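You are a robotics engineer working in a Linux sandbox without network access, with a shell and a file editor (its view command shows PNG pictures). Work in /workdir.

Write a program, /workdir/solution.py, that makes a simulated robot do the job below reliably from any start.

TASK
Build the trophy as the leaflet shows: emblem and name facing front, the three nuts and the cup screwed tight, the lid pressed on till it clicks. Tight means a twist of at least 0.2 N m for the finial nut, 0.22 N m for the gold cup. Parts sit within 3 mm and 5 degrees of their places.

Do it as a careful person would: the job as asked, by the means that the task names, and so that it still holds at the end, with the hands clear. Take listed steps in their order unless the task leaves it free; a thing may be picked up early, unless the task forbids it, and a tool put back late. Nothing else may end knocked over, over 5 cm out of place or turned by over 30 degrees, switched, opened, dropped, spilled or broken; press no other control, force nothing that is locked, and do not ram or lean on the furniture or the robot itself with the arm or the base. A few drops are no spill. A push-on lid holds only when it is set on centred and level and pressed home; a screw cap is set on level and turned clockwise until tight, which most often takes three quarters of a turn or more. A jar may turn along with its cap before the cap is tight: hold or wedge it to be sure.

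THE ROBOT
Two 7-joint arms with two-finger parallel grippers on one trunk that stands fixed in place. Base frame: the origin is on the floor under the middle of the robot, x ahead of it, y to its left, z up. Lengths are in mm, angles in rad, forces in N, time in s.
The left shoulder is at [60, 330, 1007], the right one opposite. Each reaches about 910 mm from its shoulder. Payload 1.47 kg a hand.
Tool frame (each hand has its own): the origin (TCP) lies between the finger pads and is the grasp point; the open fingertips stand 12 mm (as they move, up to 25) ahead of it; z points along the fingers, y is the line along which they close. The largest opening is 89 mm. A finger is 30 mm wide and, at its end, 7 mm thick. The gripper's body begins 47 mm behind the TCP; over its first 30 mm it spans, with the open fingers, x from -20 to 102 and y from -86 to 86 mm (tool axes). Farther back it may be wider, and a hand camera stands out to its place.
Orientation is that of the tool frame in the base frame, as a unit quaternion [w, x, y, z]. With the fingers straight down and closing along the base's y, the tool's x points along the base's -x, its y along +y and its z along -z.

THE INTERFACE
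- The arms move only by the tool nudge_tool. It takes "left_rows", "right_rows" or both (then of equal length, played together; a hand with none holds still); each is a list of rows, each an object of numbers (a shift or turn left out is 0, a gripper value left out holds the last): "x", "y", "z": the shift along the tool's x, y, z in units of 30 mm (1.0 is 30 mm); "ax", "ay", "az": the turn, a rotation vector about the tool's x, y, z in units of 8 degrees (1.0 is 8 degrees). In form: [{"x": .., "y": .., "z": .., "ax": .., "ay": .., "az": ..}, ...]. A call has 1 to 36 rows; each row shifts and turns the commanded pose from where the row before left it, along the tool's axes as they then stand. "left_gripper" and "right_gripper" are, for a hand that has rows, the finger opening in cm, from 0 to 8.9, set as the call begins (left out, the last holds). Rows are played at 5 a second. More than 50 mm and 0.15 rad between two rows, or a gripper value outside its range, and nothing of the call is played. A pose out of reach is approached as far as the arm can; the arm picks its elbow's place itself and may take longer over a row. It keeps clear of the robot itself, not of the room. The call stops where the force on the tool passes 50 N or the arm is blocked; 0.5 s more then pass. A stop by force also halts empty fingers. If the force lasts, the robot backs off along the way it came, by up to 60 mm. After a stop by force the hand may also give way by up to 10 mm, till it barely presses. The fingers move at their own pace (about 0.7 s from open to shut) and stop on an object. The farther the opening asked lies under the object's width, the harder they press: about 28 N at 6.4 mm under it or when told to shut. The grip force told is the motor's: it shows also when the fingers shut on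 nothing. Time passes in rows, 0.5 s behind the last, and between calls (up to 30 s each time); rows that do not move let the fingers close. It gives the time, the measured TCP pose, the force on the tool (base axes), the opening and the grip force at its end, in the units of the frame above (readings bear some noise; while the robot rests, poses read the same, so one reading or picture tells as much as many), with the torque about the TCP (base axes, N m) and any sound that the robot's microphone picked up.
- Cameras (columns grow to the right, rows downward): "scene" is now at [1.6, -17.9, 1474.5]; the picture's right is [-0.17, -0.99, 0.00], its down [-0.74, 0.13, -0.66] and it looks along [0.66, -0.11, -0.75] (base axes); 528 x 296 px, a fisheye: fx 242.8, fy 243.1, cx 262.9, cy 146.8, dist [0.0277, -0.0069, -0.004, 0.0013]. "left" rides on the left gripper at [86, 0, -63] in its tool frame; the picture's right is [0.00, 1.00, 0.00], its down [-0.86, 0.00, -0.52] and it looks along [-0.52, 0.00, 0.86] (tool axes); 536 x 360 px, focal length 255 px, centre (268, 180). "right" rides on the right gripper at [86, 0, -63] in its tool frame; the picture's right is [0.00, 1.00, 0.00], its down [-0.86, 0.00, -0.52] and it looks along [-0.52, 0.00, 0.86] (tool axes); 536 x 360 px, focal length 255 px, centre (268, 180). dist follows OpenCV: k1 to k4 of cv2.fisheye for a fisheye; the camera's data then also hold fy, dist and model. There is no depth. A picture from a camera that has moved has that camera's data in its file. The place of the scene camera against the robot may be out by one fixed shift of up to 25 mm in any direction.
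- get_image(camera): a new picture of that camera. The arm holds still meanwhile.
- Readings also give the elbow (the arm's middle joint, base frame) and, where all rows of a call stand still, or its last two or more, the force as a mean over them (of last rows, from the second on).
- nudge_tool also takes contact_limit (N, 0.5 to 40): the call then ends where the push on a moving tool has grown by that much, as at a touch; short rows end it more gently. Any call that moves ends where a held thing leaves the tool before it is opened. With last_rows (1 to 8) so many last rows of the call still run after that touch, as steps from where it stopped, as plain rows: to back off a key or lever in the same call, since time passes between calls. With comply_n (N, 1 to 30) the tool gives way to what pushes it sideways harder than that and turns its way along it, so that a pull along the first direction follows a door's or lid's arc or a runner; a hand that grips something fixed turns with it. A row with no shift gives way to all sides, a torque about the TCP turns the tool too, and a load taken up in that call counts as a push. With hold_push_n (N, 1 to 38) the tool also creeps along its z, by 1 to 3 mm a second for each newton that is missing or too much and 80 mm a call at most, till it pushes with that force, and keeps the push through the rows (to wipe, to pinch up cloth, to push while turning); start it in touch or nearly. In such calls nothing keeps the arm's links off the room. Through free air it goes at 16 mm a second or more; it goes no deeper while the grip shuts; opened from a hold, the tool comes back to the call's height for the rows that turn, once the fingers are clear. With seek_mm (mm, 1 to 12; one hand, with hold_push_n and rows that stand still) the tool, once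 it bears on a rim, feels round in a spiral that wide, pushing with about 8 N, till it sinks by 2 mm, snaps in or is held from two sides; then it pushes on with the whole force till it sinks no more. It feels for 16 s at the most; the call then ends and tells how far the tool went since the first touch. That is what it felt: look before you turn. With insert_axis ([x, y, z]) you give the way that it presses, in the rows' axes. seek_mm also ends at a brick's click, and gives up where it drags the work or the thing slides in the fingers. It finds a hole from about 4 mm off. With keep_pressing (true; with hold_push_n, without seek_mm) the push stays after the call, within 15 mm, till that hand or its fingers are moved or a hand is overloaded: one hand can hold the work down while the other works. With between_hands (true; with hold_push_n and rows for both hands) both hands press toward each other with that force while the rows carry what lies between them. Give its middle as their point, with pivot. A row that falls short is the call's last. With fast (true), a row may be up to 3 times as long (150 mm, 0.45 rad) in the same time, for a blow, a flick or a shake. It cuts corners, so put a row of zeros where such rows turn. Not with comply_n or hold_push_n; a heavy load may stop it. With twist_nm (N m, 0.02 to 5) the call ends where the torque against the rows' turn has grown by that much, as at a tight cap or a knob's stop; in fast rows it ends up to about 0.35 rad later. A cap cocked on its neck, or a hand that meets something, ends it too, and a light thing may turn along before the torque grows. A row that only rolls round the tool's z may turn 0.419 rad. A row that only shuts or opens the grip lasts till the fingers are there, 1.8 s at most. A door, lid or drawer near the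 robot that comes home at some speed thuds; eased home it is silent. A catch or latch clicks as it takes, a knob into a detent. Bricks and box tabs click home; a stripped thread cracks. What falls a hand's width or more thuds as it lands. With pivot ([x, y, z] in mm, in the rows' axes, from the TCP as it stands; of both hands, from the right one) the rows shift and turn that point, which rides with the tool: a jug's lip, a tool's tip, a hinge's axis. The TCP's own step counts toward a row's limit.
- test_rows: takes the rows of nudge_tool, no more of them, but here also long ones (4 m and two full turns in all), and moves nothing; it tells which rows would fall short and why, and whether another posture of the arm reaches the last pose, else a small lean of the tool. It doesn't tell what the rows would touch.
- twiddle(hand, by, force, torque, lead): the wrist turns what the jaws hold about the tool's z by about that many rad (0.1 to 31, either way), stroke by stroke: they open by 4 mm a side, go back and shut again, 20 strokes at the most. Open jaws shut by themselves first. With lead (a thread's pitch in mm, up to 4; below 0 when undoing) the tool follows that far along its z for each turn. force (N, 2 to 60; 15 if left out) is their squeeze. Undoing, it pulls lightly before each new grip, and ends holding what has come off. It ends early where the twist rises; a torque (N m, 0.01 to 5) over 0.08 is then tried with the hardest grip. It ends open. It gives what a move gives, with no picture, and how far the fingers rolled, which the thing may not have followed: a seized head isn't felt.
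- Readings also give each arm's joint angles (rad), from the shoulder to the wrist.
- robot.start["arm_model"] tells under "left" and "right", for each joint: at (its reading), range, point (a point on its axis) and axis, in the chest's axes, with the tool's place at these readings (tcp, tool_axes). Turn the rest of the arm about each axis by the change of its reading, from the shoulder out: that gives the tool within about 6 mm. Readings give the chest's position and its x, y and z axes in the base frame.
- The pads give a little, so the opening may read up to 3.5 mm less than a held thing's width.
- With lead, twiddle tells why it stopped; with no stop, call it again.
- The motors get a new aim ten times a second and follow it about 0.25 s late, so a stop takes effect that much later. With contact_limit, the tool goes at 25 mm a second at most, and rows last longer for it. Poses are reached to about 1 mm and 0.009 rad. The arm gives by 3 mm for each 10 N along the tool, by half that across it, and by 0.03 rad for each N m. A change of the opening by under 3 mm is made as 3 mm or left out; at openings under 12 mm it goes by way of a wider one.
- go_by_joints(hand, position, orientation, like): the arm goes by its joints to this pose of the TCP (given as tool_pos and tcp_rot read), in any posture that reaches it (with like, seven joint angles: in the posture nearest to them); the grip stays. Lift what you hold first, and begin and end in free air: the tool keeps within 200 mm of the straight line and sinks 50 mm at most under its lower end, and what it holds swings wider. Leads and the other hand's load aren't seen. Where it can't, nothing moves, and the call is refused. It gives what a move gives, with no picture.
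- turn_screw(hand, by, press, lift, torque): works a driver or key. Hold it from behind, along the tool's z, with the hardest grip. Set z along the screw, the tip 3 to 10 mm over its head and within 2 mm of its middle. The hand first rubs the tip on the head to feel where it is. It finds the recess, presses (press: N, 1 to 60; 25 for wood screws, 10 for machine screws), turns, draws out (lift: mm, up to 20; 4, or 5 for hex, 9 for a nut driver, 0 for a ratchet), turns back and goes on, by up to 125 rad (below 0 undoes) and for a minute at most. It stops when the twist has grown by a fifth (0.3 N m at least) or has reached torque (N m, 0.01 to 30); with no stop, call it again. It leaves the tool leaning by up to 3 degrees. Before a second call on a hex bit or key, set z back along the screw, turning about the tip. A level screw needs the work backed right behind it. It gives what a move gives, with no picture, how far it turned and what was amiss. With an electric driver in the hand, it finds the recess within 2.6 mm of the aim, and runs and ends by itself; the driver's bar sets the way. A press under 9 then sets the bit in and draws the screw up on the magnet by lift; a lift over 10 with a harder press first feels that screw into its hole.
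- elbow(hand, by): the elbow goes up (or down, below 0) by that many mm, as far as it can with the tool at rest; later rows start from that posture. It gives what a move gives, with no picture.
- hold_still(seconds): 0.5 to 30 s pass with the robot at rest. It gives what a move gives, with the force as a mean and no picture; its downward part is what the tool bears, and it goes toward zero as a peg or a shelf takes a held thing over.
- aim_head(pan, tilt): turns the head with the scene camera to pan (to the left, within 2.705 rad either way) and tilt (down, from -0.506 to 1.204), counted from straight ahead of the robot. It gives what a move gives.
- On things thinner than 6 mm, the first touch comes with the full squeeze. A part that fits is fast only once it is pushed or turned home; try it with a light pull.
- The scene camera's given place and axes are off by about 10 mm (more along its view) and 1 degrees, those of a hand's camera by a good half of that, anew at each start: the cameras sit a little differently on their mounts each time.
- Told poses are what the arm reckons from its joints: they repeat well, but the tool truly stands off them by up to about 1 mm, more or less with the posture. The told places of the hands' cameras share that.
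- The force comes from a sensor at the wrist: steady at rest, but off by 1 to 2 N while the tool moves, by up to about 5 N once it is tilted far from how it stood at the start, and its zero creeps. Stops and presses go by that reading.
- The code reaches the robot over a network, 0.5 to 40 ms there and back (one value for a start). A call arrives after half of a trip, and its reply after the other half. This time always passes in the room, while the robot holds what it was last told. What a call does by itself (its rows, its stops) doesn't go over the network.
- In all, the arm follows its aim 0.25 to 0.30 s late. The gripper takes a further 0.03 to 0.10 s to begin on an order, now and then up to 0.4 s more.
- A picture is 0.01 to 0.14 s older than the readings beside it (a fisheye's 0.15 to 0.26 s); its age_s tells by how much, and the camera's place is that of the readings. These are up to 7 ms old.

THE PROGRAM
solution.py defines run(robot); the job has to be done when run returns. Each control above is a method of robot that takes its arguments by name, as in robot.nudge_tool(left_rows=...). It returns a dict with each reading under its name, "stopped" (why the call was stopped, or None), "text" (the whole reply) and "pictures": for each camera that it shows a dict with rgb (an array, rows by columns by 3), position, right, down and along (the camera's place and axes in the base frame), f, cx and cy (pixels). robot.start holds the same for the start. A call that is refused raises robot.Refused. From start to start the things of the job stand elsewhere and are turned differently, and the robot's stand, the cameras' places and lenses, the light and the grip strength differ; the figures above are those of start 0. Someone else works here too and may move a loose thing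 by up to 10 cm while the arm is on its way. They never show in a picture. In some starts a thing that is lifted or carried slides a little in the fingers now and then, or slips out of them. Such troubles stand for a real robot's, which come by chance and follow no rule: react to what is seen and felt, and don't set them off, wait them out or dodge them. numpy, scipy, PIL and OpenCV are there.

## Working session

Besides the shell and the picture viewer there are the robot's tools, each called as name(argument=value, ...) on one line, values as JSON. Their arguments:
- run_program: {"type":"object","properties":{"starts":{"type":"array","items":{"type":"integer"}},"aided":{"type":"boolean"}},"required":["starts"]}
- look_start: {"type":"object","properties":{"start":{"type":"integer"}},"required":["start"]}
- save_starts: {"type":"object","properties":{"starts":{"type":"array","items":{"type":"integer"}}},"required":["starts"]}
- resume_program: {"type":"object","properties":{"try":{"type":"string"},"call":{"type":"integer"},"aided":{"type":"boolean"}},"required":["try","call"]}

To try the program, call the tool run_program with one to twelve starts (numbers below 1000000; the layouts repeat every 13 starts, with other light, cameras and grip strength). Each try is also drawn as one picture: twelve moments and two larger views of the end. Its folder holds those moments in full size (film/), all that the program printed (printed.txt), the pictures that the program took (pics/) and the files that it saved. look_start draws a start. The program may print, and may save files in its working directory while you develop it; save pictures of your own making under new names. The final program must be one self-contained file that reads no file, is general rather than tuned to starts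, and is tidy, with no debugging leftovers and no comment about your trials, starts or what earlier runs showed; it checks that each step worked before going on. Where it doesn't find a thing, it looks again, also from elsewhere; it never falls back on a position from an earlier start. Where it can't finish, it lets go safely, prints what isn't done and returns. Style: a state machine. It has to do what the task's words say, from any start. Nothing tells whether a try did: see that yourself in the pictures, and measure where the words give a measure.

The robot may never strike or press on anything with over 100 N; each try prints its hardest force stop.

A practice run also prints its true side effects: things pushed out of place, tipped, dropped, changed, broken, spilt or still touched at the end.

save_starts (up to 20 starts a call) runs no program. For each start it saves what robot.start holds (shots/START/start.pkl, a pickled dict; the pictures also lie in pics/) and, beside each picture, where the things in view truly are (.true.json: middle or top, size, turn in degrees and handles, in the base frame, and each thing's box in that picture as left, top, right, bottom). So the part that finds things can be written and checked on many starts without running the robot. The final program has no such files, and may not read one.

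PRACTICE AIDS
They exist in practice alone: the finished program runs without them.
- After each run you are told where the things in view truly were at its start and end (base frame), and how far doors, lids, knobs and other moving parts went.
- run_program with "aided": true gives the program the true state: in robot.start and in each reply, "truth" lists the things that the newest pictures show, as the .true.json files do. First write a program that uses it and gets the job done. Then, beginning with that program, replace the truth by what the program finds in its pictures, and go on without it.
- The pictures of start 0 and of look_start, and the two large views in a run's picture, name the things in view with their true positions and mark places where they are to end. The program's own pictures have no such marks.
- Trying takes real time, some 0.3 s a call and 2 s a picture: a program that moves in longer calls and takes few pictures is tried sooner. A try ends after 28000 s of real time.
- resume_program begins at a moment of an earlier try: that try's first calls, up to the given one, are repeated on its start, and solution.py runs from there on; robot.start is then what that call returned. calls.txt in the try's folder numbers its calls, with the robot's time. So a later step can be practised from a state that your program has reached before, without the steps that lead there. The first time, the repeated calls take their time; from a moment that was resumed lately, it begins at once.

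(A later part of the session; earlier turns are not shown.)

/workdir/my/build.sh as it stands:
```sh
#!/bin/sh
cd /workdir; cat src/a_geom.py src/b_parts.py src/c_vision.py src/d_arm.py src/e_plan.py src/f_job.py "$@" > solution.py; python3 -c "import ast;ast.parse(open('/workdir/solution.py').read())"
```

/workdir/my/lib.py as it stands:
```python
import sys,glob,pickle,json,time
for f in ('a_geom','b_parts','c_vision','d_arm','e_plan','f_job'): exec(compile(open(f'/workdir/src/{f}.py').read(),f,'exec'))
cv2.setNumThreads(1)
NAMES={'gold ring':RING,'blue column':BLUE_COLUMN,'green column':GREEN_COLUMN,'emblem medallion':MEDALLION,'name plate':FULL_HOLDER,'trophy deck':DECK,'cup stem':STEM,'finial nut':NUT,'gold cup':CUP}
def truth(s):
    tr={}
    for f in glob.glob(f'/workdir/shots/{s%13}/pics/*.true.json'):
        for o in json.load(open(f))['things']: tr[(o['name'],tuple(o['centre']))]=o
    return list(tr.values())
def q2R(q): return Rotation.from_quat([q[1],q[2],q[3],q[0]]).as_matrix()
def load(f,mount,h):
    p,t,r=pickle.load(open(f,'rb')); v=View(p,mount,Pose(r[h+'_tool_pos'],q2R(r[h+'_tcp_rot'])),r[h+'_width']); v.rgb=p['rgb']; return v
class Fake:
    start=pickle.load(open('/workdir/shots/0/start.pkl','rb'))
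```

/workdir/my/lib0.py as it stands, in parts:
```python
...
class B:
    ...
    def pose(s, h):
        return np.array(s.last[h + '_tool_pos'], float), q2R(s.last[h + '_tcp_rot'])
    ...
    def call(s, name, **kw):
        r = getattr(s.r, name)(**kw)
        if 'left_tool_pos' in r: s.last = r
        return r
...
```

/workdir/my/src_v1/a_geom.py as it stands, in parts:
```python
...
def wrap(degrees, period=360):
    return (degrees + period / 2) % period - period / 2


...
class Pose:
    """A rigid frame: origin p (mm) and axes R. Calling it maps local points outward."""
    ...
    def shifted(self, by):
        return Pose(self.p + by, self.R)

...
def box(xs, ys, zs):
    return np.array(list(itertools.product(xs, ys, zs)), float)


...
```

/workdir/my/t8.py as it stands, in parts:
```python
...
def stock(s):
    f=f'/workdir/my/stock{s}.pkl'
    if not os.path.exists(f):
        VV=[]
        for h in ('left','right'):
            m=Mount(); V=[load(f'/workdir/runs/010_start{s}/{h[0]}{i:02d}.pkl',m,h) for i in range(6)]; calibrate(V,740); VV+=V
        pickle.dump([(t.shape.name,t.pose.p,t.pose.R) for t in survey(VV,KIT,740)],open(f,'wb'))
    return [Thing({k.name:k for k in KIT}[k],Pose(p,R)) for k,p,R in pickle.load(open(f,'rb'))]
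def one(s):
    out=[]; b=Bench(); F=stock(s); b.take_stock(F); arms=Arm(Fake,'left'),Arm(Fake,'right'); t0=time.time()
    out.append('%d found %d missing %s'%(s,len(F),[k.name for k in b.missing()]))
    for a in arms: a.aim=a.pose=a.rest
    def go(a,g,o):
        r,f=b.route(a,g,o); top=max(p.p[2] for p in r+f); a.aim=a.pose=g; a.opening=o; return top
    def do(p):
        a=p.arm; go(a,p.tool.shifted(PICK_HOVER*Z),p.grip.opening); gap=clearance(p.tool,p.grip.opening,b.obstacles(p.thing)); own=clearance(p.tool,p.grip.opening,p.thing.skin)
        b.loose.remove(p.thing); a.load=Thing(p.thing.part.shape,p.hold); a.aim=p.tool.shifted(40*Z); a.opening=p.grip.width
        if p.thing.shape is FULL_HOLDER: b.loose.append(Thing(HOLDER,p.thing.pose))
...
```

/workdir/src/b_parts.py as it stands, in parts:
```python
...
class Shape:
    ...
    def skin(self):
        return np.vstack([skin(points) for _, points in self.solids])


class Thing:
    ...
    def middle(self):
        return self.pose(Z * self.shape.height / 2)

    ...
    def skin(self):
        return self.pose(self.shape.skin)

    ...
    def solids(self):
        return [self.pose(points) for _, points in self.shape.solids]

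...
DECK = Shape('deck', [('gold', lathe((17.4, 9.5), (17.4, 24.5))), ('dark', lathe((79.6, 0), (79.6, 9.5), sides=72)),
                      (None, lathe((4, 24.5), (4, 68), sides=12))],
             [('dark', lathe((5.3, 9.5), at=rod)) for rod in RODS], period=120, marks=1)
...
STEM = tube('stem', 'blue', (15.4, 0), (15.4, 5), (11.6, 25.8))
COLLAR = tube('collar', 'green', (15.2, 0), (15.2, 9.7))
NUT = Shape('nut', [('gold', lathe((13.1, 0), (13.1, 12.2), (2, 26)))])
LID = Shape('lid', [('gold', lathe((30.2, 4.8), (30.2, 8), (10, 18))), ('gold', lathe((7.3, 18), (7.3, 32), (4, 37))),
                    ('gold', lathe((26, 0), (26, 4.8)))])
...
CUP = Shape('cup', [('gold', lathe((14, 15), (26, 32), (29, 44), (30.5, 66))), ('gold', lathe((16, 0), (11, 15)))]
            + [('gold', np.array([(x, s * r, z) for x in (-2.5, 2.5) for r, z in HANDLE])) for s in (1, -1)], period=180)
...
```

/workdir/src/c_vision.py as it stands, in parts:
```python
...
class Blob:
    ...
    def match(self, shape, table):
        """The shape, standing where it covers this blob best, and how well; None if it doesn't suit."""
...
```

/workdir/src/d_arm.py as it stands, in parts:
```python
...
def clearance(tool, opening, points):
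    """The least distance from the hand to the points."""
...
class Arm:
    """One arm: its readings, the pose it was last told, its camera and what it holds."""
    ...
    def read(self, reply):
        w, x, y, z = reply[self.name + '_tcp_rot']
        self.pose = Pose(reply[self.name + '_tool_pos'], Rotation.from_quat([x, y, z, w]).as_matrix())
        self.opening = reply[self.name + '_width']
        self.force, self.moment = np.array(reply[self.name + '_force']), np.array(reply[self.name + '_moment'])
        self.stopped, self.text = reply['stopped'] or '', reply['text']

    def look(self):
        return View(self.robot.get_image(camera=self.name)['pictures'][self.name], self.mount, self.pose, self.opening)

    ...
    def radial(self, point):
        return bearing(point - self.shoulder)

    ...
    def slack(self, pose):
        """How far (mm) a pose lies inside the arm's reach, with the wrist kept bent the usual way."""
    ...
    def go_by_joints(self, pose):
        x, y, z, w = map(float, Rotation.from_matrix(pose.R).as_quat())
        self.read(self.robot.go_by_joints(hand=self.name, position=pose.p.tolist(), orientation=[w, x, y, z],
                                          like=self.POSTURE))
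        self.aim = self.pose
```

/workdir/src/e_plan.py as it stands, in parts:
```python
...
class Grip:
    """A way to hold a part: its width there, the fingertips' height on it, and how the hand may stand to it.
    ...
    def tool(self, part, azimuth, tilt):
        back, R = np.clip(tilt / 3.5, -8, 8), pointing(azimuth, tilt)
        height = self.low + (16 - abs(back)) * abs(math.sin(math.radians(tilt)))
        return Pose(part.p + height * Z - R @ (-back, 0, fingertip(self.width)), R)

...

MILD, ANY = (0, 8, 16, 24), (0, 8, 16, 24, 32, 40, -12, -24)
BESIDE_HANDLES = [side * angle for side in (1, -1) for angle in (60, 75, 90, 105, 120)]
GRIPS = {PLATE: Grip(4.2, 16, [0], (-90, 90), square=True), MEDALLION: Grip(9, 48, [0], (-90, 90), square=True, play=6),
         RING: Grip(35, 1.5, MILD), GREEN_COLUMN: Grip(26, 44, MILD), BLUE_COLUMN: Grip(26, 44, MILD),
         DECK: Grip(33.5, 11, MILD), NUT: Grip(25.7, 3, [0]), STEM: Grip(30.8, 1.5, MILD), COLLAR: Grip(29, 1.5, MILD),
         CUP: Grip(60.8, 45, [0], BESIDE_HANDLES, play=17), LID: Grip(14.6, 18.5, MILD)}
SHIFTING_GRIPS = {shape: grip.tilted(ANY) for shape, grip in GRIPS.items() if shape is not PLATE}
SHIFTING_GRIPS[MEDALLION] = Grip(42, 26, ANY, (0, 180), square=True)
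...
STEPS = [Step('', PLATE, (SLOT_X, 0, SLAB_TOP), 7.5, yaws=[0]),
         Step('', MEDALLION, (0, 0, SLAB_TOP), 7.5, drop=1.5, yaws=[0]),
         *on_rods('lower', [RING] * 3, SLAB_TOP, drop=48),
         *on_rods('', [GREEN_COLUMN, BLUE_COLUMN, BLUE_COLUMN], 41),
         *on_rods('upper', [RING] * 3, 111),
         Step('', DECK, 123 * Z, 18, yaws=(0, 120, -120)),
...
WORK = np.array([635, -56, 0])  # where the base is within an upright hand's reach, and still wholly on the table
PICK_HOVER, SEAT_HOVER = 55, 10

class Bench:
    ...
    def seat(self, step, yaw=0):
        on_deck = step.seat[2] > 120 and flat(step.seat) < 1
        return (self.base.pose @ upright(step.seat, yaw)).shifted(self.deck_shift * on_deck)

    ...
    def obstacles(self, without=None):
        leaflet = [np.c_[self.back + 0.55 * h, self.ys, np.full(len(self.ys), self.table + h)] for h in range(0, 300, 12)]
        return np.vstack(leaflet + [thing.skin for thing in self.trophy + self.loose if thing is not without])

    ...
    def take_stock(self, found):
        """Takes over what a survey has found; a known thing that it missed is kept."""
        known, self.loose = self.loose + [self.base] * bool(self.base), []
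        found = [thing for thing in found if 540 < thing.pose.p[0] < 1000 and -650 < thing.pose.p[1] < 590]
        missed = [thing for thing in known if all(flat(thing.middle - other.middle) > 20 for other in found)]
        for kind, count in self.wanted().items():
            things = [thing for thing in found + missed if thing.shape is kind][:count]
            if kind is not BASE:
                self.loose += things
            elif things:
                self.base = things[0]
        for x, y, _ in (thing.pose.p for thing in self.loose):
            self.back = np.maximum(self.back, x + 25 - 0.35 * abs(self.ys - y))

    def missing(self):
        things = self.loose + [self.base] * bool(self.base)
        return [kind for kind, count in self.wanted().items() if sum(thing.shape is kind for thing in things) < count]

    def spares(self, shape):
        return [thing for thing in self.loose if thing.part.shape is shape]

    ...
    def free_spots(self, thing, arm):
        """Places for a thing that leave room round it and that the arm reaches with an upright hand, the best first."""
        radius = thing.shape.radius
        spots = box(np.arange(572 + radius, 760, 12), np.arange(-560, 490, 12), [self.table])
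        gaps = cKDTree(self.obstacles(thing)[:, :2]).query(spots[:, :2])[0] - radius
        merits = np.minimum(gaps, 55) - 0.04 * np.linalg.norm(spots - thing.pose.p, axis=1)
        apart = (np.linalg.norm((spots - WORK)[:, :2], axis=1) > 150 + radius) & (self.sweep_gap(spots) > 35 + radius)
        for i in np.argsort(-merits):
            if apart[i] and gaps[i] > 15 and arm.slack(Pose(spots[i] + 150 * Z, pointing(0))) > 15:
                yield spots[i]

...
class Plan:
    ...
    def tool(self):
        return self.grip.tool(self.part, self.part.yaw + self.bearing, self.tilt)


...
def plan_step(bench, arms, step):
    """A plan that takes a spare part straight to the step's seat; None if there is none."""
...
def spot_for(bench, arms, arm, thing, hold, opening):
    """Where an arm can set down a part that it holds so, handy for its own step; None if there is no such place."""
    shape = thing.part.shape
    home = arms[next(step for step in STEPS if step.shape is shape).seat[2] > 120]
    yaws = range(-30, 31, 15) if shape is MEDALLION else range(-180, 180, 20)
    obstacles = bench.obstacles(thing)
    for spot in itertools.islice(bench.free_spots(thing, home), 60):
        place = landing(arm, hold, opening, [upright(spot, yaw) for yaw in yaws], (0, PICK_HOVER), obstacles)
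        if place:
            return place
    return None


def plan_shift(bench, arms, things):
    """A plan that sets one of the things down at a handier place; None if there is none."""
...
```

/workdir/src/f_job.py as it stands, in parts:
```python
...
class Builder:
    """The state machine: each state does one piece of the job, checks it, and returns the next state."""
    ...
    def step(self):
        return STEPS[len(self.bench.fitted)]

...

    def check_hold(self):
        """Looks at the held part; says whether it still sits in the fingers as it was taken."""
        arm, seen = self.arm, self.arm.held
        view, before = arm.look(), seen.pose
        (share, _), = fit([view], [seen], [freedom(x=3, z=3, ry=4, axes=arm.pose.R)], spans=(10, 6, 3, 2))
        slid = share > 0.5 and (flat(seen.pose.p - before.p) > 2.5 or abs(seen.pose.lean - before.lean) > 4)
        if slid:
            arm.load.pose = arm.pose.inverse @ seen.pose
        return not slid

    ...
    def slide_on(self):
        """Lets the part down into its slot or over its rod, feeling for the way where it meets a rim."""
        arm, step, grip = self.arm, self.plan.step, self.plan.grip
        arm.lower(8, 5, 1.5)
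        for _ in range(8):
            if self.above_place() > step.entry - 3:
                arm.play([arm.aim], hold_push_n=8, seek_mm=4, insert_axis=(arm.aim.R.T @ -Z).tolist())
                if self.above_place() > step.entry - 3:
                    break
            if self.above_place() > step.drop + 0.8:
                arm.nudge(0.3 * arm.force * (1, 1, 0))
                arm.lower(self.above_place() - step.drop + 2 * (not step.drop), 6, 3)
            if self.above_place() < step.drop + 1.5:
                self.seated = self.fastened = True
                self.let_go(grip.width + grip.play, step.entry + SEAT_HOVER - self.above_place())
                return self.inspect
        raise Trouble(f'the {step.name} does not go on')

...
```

```bash
cd /workdir && python3 - <<'EOF'
s=open('src/e_plan.py').read()
s=s.replace("home = arms[next(step for step in STEPS if step.shape is shape).seat[2] > 120]","home = arms[1] if shape in (DECK, NUT, STEM, COLLAR, CUP, LID) else arms[0]")
open('src/e_plan.py','w').write(s)
EOF
cd my && time python3 t8.py 0 && time python3 t8.py
```

```text
0 found 20 missing [] time 8.7
  *ring              l [611.  42.] az  -30 tilt   0 gap 18 own  9 -> [590. 460.] az   20 gap 25 slack 113 top 851
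  *nut               r [ 594. -183.] az   45 tilt   0 gap 17 own  9 -> [ 585. -380.] az    0 gap 25 slack 109 top 853
  *nut               r [ 596. -123.] az   15 tilt   0 gap 21 own  9 -> [ 597. -464.] az  -20 gap 25 slack 116 top 853
  name plate         l [666. 366.] az   86 tilt   0 gap 25 own  8 -> [561. -56.] az   90 gap  8 slack 78 top 896
  *medallion         l [801. 347.] az  -30 tilt  32 gap  8 own  9 -> [701. 484.] az  -30 gap 25 slack 39 top 880
  medallion          l [701. 484.] az   60 tilt   0 gap 25 own  9 -> [635. -56.] az   90 gap  2 slack 14 top 898
  lower rear ring    l [643. 120.] az  -15 tilt  16 gap 20 own  9 -> [693. -56.] az  -30 gap 13 slack 26 top 929
  lower right ring   l [605. 177.] az  -15 tilt   8 gap 23 own  9 -> [ 606. -106.] az  -45 gap 11 slack 32 top 928
  lower left ring    l [590. 259.] az  -15 tilt   0 gap 25 own  9 -> [606.  -6.] az  -30 gap  9 slack 52 top 926
  rear green column  l [768. 262.] az    0 tilt  16 gap 17 own  8 -> [693. -56.] az  -30 gap 14 slack 16 top 972
  right blue column  l [743. 160.] az  -15 tilt   8 gap 25 own  9 -> [ 606. -106.] az  -45 gap 14 slack 20 top 971
  left blue column   l [806. 133.] az  -15 tilt  24 gap 19 own  9 -> [606.  -6.] az  -30 gap 14 slack 79 top 973
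  upper rear ring    l [736. 105.] az  -15 tilt  16 gap 25 own  9 -> [693. -56.] az  -30 gap 11 slack 26 top 929
  upper right ring   l [688. 255.] az    0 tilt   8 gap 23 own  9 -> [ 606. -106.] az  -45 gap 10 slack 32 top 928
  upper left ring    l [590. 460.] az   15 tilt   0 gap 25 own  9 -> [606.  -6.] az  -30 gap  9 slack 52 top 926
  deck               r [ 747. -228.] az   15 tilt   0 gap 25 own  4 -> [635. -56.] az    8 gap 14 slack 53 top 935
  rear nut           r [ 592. -244.] az  -45 tilt   0 gap 20 own  9 -> [693. -56.] az  160 gap 12 slack  4 top 928
  right nut          r [ 585. -380.] az    0 tilt   0 gap 25 own  9 -> [ 606. -106.] az  160 gap  6 slack 100 top 928
  left nut           r [ 597. -464.] az  -15 tilt   0 gap 25 own  9 -> [606.  -6.] az  160 gap 12 slack 57 top 973
  stem               r [ 612. -296.] az    0 tilt   0 gap 25 own  9 -> [635. -56.] az   30 gap  4 slack 40 top 971
  collar             r [ 676. -383.] az    0 tilt   0 gap 25 own  8 -> [635. -56.] az   30 gap  8 slack 40 top 971
  *cup               r [ 862. -428.] az  -39 tilt  32 gap 25 own  9 -> [ 708. -512.] az   20 gap 25 slack 36 top 896
  cup                r [ 708. -512.] az -160 tilt   0 gap 25 own  9 -> [635. -56.] az  154 gap 25 slack 25 top 1011
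  lid                r [ 746. -378.] az    0 tilt   0 gap 25 own  4 -> [635. -56.] az   30 gap 14 slack 10 top 1048
0 found 20 missing [] time 8.9
  *ring              l [611.  42.] az  -30 tilt   0 gap 18 own  9 -> [590. 460.] az   20 gap 25 slack 113 top 851
  *nut               r [ 594. -183.] az   45 tilt   0 gap 17 own  9 -> [ 585. -380.] az    0 gap 25 slack 109 top 853
  *nut               r [ 596. -123.] az   15 tilt   0 gap 21 own  9 -> [ 597. -464.] az  -20 gap 25 slack 116 top 853
  *medallion         l [801. 347.] az  -30 tilt  32 gap  8 own  9 -> [701. 484.] az  -30 gap 25 slack 39 top 880
  *cup               r [ 862. -428.] az  -39 tilt  32 gap 25 own  9 -> [ 708. -512.] az   20 gap 25 slack 36 top 896
1 found 20 missing [] time 9.2
  *ring              l [595.  76.] az  -30 tilt   0 gap 15 own  9 -> [590. 268.] az    0 gap 25 slack 110 top 851
  *blue column       l [621.  10.] az  -30 tilt   0 gap 18 own  9 -> [586. 100.] az  -20 gap 25 slack 130 top 894
  *nut               r [ 612. -155.] az   15 tilt   0 gap 17 own  9 -> [ 669. -488.] az  -20 gap 25 slack 81 top 853
  *cup               r [ 781. -424.] az   44 tilt  16 gap 25 own  9 -> [ 708. -524.] az  -20 gap 25 slack 91 top 894
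2 found 20 missing [] time 9.5
  *ring              l [607.  59.] az   15 tilt   0 gap 15 own  9 -> [590. 484.] az   20 gap 25 slack 115 top 851
  *nut               r [ 627. -166.] az   15 tilt   0 gap 25 own  9 -> [ 585. -500.] az  -20 gap 25 slack 116 top 853
  *cup               r [ 852. -416.] az  -33 tilt  32 gap 25 own  9 -> [ 732. -272.] az   40 gap 25 slack 35 top 896
3 found 20 missing [] time 7.9
  *ring              l [606.  40.] az  -30 tilt   0 gap 20 own  9 -> [686. 184.] az -100 gap 16 slack 68 top 851
  *nut               r [ 597. -145.] az   15 tilt   0 gap 25 own  9 -> [ 585. -392.] az    0 gap 25 slack 109 top 853
  *nut               r [602. -39.] az   30 tilt   0 gap 21 own  9 -> [ 597. -476.] az  -20 gap 25 slack 117 top 853
  *medallion         l [782. 300.] az  -21 tilt  32 gap 10 own  9 -> [701. 460.] az  -30 gap 25 slack 34 top 880
  *cup               r [ 840. -422.] az   46 tilt  40 gap 25 own  9 -> [ 732. -284.] az   60 gap 25 slack 49 top 896
4 found 20 missing [] time 8.6
  *blue column       l [622.  36.] az  -30 tilt   0 gap 18 own  9 -> [586. 460.] az   20 gap 25 slack 130 top 894
  *nut               r [ 588. -142.] az   15 tilt   0 gap 17 own  9 -> [ 681. -368.] az    0 gap 25 slack 88 top 853
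  TROUBLE no plan cup
5 found 20 missing [] time 7.7
  *ring              l [603.  39.] az  -30 tilt   0 gap 15 own  9 -> [686. 484.] az   20 gap 14 slack 66 top 851
  *nut               r [ 652. -179.] az   15 tilt   0 gap 23 own  9 -> [ 585. -212.] az   20 gap 25 slack 112 top 853
  *nut               r [ 597. -130.] az   15 tilt   0 gap 21 own  9 -> [ 645. -524.] az  -20 gap 25 slack 94 top 853
  TROUBLE no plan cup
6 found 20 missing [] time 12.3
  *ring              l [580.  40.] az  -30 tilt   0 gap 22 own  9 -> [686. 112.] az -120 gap 13 slack 48 top 851
  *nut               r [ 588. -155.] az   15 tilt   0 gap 25 own  9 -> [ 585. -212.] az   20 gap 25 slack 112 top 853
  *deck              r [ 871. -214.] az   15 tilt  32 gap 25 own  3 -> [ 700. -548.] az  -68 gap 25 slack 50 top 865
  *cup               r [ 843. -376.] az   44 tilt  32 gap 25 own  9 -> [ 720. -512.] az   20 gap 25 slack 39 top 896
8 found 20 missing [] time 8.7
  *ring              l [601.  45.] az  -30 tilt   0 gap 21 own  9 -> [686. 484.] az   20 gap 14 slack 66 top 851
  *nut               r [597. -34.] az   30 tilt   0 gap 24 own  9 -> [ 585. -428.] az  -20 gap 25 slack 111 top 853
  *cup               r [ 793. -419.] az  -38 tilt  16 gap 25 own  9 -> [ 708. -536.] az  -20 gap 25 slack 92 top 894
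9 found 20 missing [] time 9.9
  *ring              l [595.  19.] az  -30 tilt   0 gap 15 own  9 -> [698. 484.] az   40 gap 25 slack 55 top 851
  *nut               r [ 645. -163.] az   15 tilt   0 gap 18 own  9 -> [ 585. -332.] az    0 gap 25 slack 109 top 853
  *nut               r [ 592. -166.] az   45 tilt   0 gap 19 own  9 -> [ 633. -404.] az    0 gap 25 slack 124 top 853
  *nut               r [609. -40.] az   30 tilt   0 gap 16 own  9 -> [ 585. -476.] az  -20 gap 25 slack 114 top 853
  *cup               r [ 829. -400.] az  -53 tilt  32 gap 25 own  9 -> [ 708. -524.] az   20 gap 25 slack 38 top 896
11 found 20 missing [] time 10.0
  *ring              l [584.  13.] az  -30 tilt   0 gap 25 own  9 -> [590. 472.] az   20 gap 25 slack 114 top 851
  *nut               r [607. -53.] az   30 tilt   0 gap 19 own  9 -> [ 669. -476.] az  -20 gap 25 slack 84 top 853
  *nut               r [ 622. -122.] az    0 tilt   0 gap 20 own  9 -> [ 585. -500.] az  -20 gap 25 slack 116 top 853
  TROUBLE no plan cup
real	0m9.214s
user	0m9.221s
sys	0m0.194s

real	2m14.835s
user	4m12.054s
sys	0m0.820s
```

```bash
cd /workdir/my && cat > t9.py <<'EOF'
from t8 import *
a=Arm(Fake,'right'); g=GRIPS[CUP]
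for s in [0,1,2,3,4,5,6,8,9,11]:
    c=next(t for t in stock(s) if t.shape is CUP); print(s,c.pose.p[:2].round(),round(c.pose.yaw),'radial',round(a.radial(c.pose.p)))
    if s in (4,5,11):
        for b in (-75,-60,-50,-40,40,50,60,75):
            print('   b',b,[(t,round(a.slack(g.tool(c.pose,wrap(c.pose.yaw+b),t).shifted(55*Z))),round(clearance(g.tool(c.pose,wrap(c.pose.yaw+b),t),79,c.skin))) for t in (32,40,48,56,64)])
EOF
python3 t9.py
```

```text
0 [ 862. -428.] 21 radial -7
1 [ 781. -424.] -16 radial -7
2 [ 852. -416.] 27 radial -6
3 [ 840. -422.] -14 radial -7
4 [ 913. -278.] -20 radial 3
   b -75 [(32, -176, 9), (40, -185, 9), (48, -194, 9), (56, -203, 9), (64, -212, 9)]
   b -60 [(32, -139, 9), (40, -140, 9), (48, -142, 9), (56, -145, 9), (64, -149, 9)]
   b -50 [(32, -116, 9), (40, -111, 9), (48, -108, 9), (56, -107, 8), (64, -107, 6)]
   b -40 [(32, -93, 9), (40, -83, 6), (48, -76, 3), (56, -70, 2), (64, -68, 1)]
   b 40 [(32, -24, 9), (40, 1, 6), (48, 12, 3), (56, -30, 2), (64, -67, 1)]
   b 50 [(32, -32, 9), (40, -9, 9), (48, 9, 9), (56, -12, 8), (64, -48, 6)]
   b 60 [(32, -44, 9), (40, -24, 9), (48, -7, 9), (56, 5, 9), (64, -21, 9)]
   b 75 [(32, -69, 9), (40, -54, 9), (48, -42, 9), (56, -32, 9), (64, -26, 9)]
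5 [ 891. -414.] -18 radial -6
   b -75 [(32, -129, 9), (40, -132, 9), (48, -135, 9), (56, -140, 9), (64, -145, 9)]
   b -60 [(32, -93, 9), (40, -88, 9), (48, -84, 9), (56, -82, 9), (64, -83, 9)]
   b -50 [(32, -71, 9), (40, -60, 9), (48, -52, 9), (56, -47, 8), (64, -44, 6)]
   b -40 [(32, -50, 9), (40, -35, 6), (48, -23, 3), (56, -14, 2), (64, -9, 1)]
   b 40 [(32, -14, 9), (40, 9, 6), (48, 16, 3), (56, -22, 2), (64, -56, 1)]
   b 50 [(32, -27, 9), (40, -7, 9), (48, 10, 9), (56, 3, 8), (64, -29, 6)]
   b 60 [(32, -43, 9), (40, -26, 9), (48, -13, 9), (56, -3, 9), (64, 4, 9)]
   b 75 [(32, -73, 9), (40, -63, 9), (48, -55, 9), (56, -50, 9), (64, -47, 9)]
6 [ 843. -376.] -16 radial -3
8 [ 793. -419.] 22 radial -7
9 [ 829. -400.] 7 radial -5
11 [ 894. -347.] 9 radial -1
   b -75 [(32, -76, 9), (40, -67, 9), (48, -61, 9), (56, -56, 9), (64, -54, 9)]
   b -60 [(32, -46, 9), (40, -30, 9), (48, -17, 9), (56, -8, 9), (64, -1, 9)]
   b -50 [(32, -29, 9), (40, -9, 9), (48, 6, 9), (56, 9, 8), (64, -23, 6)]
   b -40 [(32, -15, 9), (40, 7, 6), (48, 20, 3), (56, -17, 2), (64, -51, 1)]
   b 40 [(32, -46, 9), (40, -30, 6), (48, -17, 3), (56, -7, 2), (64, -1, 1)]
   b 50 [(32, -65, 9), (40, -54, 9), (48, -45, 9), (56, -38, 8), (64, -35, 6)]
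   b 60 [(32, -87, 9), (40, -81, 9), (48, -76, 9), (56, -74, 9), (64, -73, 9)]
   b 75 [(32, -123, 9), (40, -124, 9), (48, -127, 9), (56, -131, 9), (64, -135, 9)]
```

```bash
cd /workdir/my && cat > t9.py <<'EOF'
from t8 import *
a=Arm(Fake,'right'); g=GRIPS[CUP]
H=np.vstack([skin(p,1.5) for _,p in CUP.solids[2:]]); H=H[np.hypot(H[:,0],H[:,1])>30]
for low in (45,50,54):
  g=Grip(60.8,low,[0])
  for b in (35,40,45,50,55,60):
    print(low,'b',b,[(t,round(min(clearance(g.tool(Pose(),b,t).shifted(h*Z),w,H) for w in (61,70,79) for h in (0,8,16)),1)) for t in (0,16,32,40,44,48,52)])
EOF
python3 t9.py
```

```text
45 b 35 [(0, np.float64(1.9)), (16, np.float64(-0.4)), (32, np.float64(0.1)), (40, np.float64(-0.5)), (44, np.float64(-1.3)), (48, np.float64(-2.0)), (52, np.float64(-3.3))]
45 b 40 [(0, np.float64(4.8)), (16, np.float64(2.0)), (32, np.float64(1.9)), (40, np.float64(1.8)), (44, np.float64(0.6)), (48, np.float64(-0.0)), (52, np.float64(-1.4))]
45 b 45 [(0, np.float64(7.8)), (16, np.float64(5.1)), (32, np.float64(4.8)), (40, np.float64(4.5)), (44, np.float64(3.3)), (48, np.float64(1.9)), (52, np.float64(0.8))]
45 b 50 [(0, np.float64(10.6)), (16, np.float64(8.2)), (32, np.float64(8.0)), (40, np.float64(7.3)), (44, np.float64(6.0)), (48, np.float64(4.7)), (52, np.float64(3.1))]
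45 b 55 [(0, np.float64(13.3)), (16, np.float64(11.2)), (32, np.float64(10.9)), (40, np.float64(10.1)), (44, np.float64(8.9)), (48, np.float64(7.5)), (52, np.float64(5.9))]
45 b 60 [(0, np.float64(15.9)), (16, np.float64(14.0)), (32, np.float64(13.9)), (40, np.float64(13.1)), (44, np.float64(11.9)), (48, np.float64(10.5)), (52, np.float64(8.8))]
50 b 35 [(0, np.float64(1.9)), (16, np.float64(-0.3)), (32, np.float64(3.8)), (40, np.float64(2.6)), (44, np.float64(1.8)), (48, np.float64(0.9)), (52, np.float64(-0.1))]
50 b 40 [(0, np.float64(4.8)), (16, np.float64(2.0)), (32, np.float64(5.8)), (40, np.float64(4.8)), (44, np.float64(3.8)), (48, np.float64(2.8)), (52, np.float64(1.9))]
50 b 45 [(0, np.float64(7.8)), (16, np.float64(5.1)), (32, np.float64(7.7)), (40, np.float64(7.3)), (44, np.float64(6.3)), (48, np.float64(5.2)), (52, np.float64(4.1))]
50 b 50 [(0, np.float64(10.6)), (16, np.float64(8.2)), (32, np.float64(9.9)), (40, np.float64(9.9)), (44, np.float64(8.8)), (48, np.float64(7.7)), (52, np.float64(6.5))]
50 b 55 [(0, np.float64(13.3)), (16, np.float64(11.2)), (32, np.float64(12.6)), (40, np.float64(12.6)), (44, np.float64(11.5)), (48, np.float64(10.4)), (52, np.float64(9.1))]
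50 b 60 [(0, np.float64(15.9)), (16, np.float64(14.0)), (32, np.float64(15.2)), (40, np.float64(15.2)), (44, np.float64(14.3)), (48, np.float64(13.2)), (52, np.float64(11.9))]
54 b 35 [(0, np.float64(1.9)), (16, np.float64(1.6)), (32, np.float64(5.5)), (40, np.float64(4.7)), (44, np.float64(4.3)), (48, np.float64(3.8)), (52, np.float64(3.1))]
54 b 40 [(0, np.float64(4.8)), (16, np.float64(2.8)), (32, np.float64(8.0)), (40, np.float64(7.1)), (44, np.float64(6.5)), (48, np.float64(5.7)), (52, np.float64(4.8))]
54 b 45 [(0, np.float64(7.8)), (16, np.float64(5.5)), (32, np.float64(10.6)), (40, np.float64(9.5)), (44, np.float64(8.8)), (48, np.float64(7.9)), (52, np.float64(6.9))]
54 b 50 [(0, np.float64(10.6)), (16, np.float64(8.5)), (32, np.float64(12.8)), (40, np.float64(11.9)), (44, np.float64(11.2)), (48, np.float64(10.3)), (52, np.float64(9.2))]
54 b 55 [(0, np.float64(13.3)), (16, np.float64(11.4)), (32, np.float64(14.9)), (40, np.float64(14.4)), (44, np.float64(13.7)), (48, np.float64(12.7)), (52, np.float64(11.7))]
54 b 60 [(0, np.float64(15.9)), (16, np.float64(14.3)), (32, np.float64(17.3)), (40, np.float64(16.9)), (44, np.float64(16.2)), (48, np.float64(15.3)), (52, np.float64(14.3))]
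```

```bash
cd /workdir && python3 - <<'EOF'
def sub(path, old, new):
    s = open(path).read(); assert s.count(old) == 1, (path, old, s.count(old)); open(path, 'w').write(s.replace(old, new))
p='src/e_plan.py'
sub(p,"MILD, ANY = (0, 8, 16, 24), (0, 8, 16, 24, 32, 40, -12, -24)\nBESIDE_HANDLES = [side * angle for side in (1, -1) for angle in (60, 75, 90, 105, 120)]\n",
"MILD, ANY = (0, 8, 16, 24, 32), (0, 8, 16, 24, 32, 40, 44, 48, -12, -24)\n")
sub(p,"CUP: Grip(60.8, 45, [0], BESIDE_HANDLES, play=17)","CUP: Grip(60.8, 45, [0], [*range(60, 121, 15), *range(-120, -59, 15)], play=17)")
sub(p," LID: Grip(14.6, 18.5, MILD)}","\n         LID: Grip(14.6, 18.5, MILD)}")
sub(p,"square=True)\n\n\nclass Step","square=True)\nSHIFTING_GRIPS[CUP] = Grip(60.8, 50, ANY, [*range(45, 136, 9), *range(-135, -44, 9)])\n\n\nclass Step")
sub(p,"""        gaps = cKDTree(self.obstacles(thing)[:, :2]).query(spots[:, :2])[0] - radius
        merits = np.minimum(gaps, 55) - 0.04 * np.linalg.norm(spots - thing.pose.p, axis=1)
""","""        gaps = cKDTree(self.obstacles(thing)[:, :2]).query(spots[:, :2])[0]
        gaps = np.min([gaps, spots[:, 0] - FRONT, spots[:, 1] - RIGHT], 0) - radius
        merits = np.minimum(gaps, 45) - 0.05 * np.linalg.norm(spots - thing.pose.p, axis=1)
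""")
sub(p,"box(np.arange(572 + radius, 760, 12), np.arange(-560, 490, 12), [self.table])","box(np.arange(FRONT, 780, 10), np.arange(RIGHT, 500, 10), [self.table])")
sub(p,"PICK_HOVER, SEAT_HOVER = 55, 10","FRONT, RIGHT, LEFT = 546, -630, 590  # the table's edges\nPICK_HOVER, SEAT_HOVER = 55, 10")
sub(p,"if 540 < thing.pose.p[0] < 1000 and -650 < thing.pose.p[1] < 590]","if FRONT < thing.pose.p[0] < 1000 and RIGHT < thing.pose.p[1] < LEFT]")
EOF
cat > my/dev.py <<'EOF'


# ---------------------------------------------------------------- development only
import pickle, os, re, time, io
class Logged:
    def __init__(s, robot, n=0):
        s._r = robot; s.n = n; s.start = robot.start; s.Refused = robot.Refused; s.last = {k: v for k, v in robot.start.items() if k not in ('pictures', 'arm_model')}; s.f = open('log.txt', 'a'); s.truth = None
    def note(s, *a): print(*a, file=s.f, flush=True)
    def __getattr__(s, name):
        def call(**kw):
            try: r = getattr(s._r, name)(**kw)
            except s.Refused as e: s.n += 1; s.note(s.n, 'REFUSED', name, e); raise
            s.n += 1
            if name == 'get_image':
                pic = dict(r['pictures'][kw['camera']]); s.truth = r.get('truth')
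                pickle.dump((pic, s.truth, s.last), open('p%04d_%s.pkl' % (s.n, kw['camera']), 'wb')); s.note(s.n, 'picture', kw['camera'])
            elif 'left_tool_pos' in r:
                s.last = {k: v for k, v in r.items() if k != 'pictures'}
                h = kw.get('hand') or ('left' if 'left_rows' in kw else 'right')
                o = {k: (len(v) if k.endswith('rows') else v if isinstance(v, (bool, str)) else np.round(v, 2).tolist()) for k, v in kw.items() if k not in ('hand', 'orientation', 'like', 'insert_axis')}
                s.note(s.n, name[:2], h[0], ' '.join('%s=%s' % (k.replace(h + '_', '')[:5], v) for k, v in o.items()), '>', r[h + '_tool_pos'], 'F', r[h + '_force'], 'Mz', r[h + '_moment'][2], 'w', r[h + '_width'], 't', r['t'], words(r))
            return r
        return call
def words(r):
    t = ' '.join(l for l in r['text'].split('\n') if not re.match(r'(\w+ joints allow a turn about the tool.s z of|\w+_mean force|t|left_\w+|right_\w+|left_joint angles|right_joint angles|chest \w+|head pan, tilt|truth):', l))
    t = re.sub(r"stopped in row (\d+) \(\w+ hand\): the force on the tool changed by as much as was asked; the commanded pose now lies on the row's line, as far along as the tool got", r'TOUCH\1', t)
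    return t.replace('; the commanded pose is now the measured one', '')[:300]
def _known():
    k = {n: v for n, v in globals().items() if isinstance(v, (type, Shape))}
    k.update({'step%d' % i: v for i, v in enumerate(STEPS)}); k.update({'grip ' + sh.name: v for sh, v in GRIPS.items()}); k.update({'shift ' + sh.name: v for sh, v in SHIFTING_GRIPS.items()})
    k.update({'shape ' + v.name: v for v in globals().get('LYING', [])})
    return k
def dump_state(b, state):
    ids = {id(v): n for n, v in _known().items() if not isinstance(v, type) or v.__module__ == __name__}; ids[id(b.robot)] = 'robot'
    class P(pickle.Pickler):
        def persistent_id(s, o): return ids.get(id(o))
    with open('s%04d_%s.pkl' % (b.robot.n, state), 'wb') as f: P(f).dump((b.robot.n, state, b.__dict__))
def load_state(f, robot):
    k = _known(); k['robot'] = robot
    class U(pickle.Unpickler):
        def persistent_load(s, n): return k[n]
    return U(open(f, 'rb')).load()
LOG = [None]
_fit = fit
def fit(views, things, *a, **k):
    before = [t.pose for t in things]; out = _fit(views, things, *a, **k)
    import sys; who = sys._getframe(1).f_code.co_name
    if LOG[0] and who in ('locate', 'shows', 'check_hold'):
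        t = things[0]; tr = [o for o in (LOG[0].truth or []) if np.linalg.norm(np.array(o['centre']) - t.middle) < 25]
        LOG[0].note('   ', who, t.shape.name, '%.2f/%d' % out[0], 'at', t.middle.round(1), 'yaw %.1f lean %.1f' % (t.pose.yaw, t.pose.lean), 'moved', (t.pose.p - before[0].p).round(1), [(o['centre'], o['yaw'], o['tilt']) for o in tr[:1]] or '')
    return out
STATES = 'ready take_stock inspect choose drag fetch set_down offer slide_on start_thread wind tighten press regrip recover park give_up'.split()
def _wrap(name):
    f = getattr(Builder, name)
    def g(self):
        r = self.robot; p = self.plan
        if name in ('choose', 'recover', 'offer', 'inspect', 'tighten', 'take_stock'): dump_state(self, name)
        r.note('==', name, '[%d]' % len(self.bench.fitted), *(('%s %s %s az %.0f tilt %d -> %s' % (p.arm.name, p.thing.shape.name, p.thing.pose.p[:2].round(), p.azimuth, p.tilt, p.step.name if p.step else p.place.p[:2].round()),) if name == 'fetch' else ()), '' if name not in ('choose',) else 'real %.0f' % (time.time() - T0))
        if name == 'choose' and HOOK: 
            alt = HOOK(self)
            if alt is not True: return alt
        try: nxt = f(self)
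        except Trouble as e: r.note('!! TROUBLE', e); raise
        if name == 'take_stock': r.note('   stock', self.bench.table, [(t.shape.name, *t.pose.p[:2].round().astype(int).tolist()) for t in self.bench.loose], 'missing', [k.name for k in self.bench.missing()])
        return nxt
    setattr(Builder, name, g)
for _n in STATES:
    if hasattr(Builder, _n): _wrap(_n)
T0 = time.time(); HOOK = None; RESUME = None
def run(robot):
    r = LOG[0] = Logged(robot); b = Builder(r); state = None
    if RESUME:
        r.n, name, d = load_state(RESUME, r); b.__dict__.update(d); state = getattr(b, name)
    b.run(state)
    r.note('END real %.0f cpu %.0f' % (time.time() - T0, time.process_time()))
EOF
cat > my/half.py <<'EOF'
def HOOK(b):
    if len(b.bench.fitted) < 12: return True
    if not getattr(b, 'cupped', 0) and not plan_step(b.bench, b.arms, STEPS[17]):
        b.cupped = 1; b.plan = plan_shift(b.bench, b.arms, b.bench.spares(CUP))
        if b.plan: return b.fetch
    return b.park
EOF
cd my && python3 t8.py 4 5 11 6 | cut -c1-150; cd .. && my/build.sh my/dev.py my/half.py
```

```text
4 found 20 missing [] time 9.6
  *blue column       l [622.  36.] az  -30 tilt   0 gap 18 own  9 -> [656. 240.] az    0 gap 25 slack 101 top 894
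  *nut               r [ 588. -142.] az   15 tilt   0 gap 17 own  9 -> [ 686. -360.] az    0 gap 25 slack 84 top 853
  *cup               r [ 913. -278.] az   25 tilt  48 gap 25 own  9 -> [ 736. -280.] az  -55 gap 19 slack 37 top 901
5 found 20 missing [] time 10.1
  *ring              l [603.  39.] az  -30 tilt   0 gap 15 own  9 -> [696. 470.] az   40 gap 19 slack 60 top 851
  *nut               r [ 652. -179.] az   15 tilt   0 gap 23 own  9 -> [ 596. -220.] az   20 gap 21 slack 114 top 853
  *nut               r [ 597. -130.] az   15 tilt   0 gap 21 own  9 -> [ 706. -340.] az    0 gap 24 slack 65 top 853
  *cup               r [ 891. -414.] az   27 tilt  44 gap 25 own  9 -> [ 736. -300.] az  -55 gap 25 slack 43 top 901
11 found 20 missing [] time 8.9
  *ring              l [584.  13.] az  -30 tilt   0 gap 25 own  9 -> [616. 480.] az   20 gap 25 slack 122 top 851
  *nut               r [607. -53.] az   30 tilt   0 gap 19 own  9 -> [ 666. -460.] az  -20 gap 25 slack 91 top 853
  *nut               r [ 622. -122.] az    0 tilt   0 gap 20 own  9 -> [ 606. -500.] az  -20 gap 25 slack 122 top 853
  *cup               r [ 894. -347.] az  -36 tilt  48 gap 25 own  9 -> [ 736. -260.] az   75 gap 25 slack 65 top 901
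6 found 20 missing [] time 12.8
  *ring              l [580.  40.] az  -30 tilt   0 gap 22 own  9 -> [676. 110.] az  -20 gap 13 slack 57 top 851
  *nut               r [ 588. -155.] az   15 tilt   0 gap 25 own  9 -> [ 606. -230.] az   20 gap 25 slack 117 top 853
  *cup               r [ 843. -376.] az   29 tilt  24 gap 25 own  9 -> [ 736. -250.] az    5 gap 25 slack 52 top 900
```

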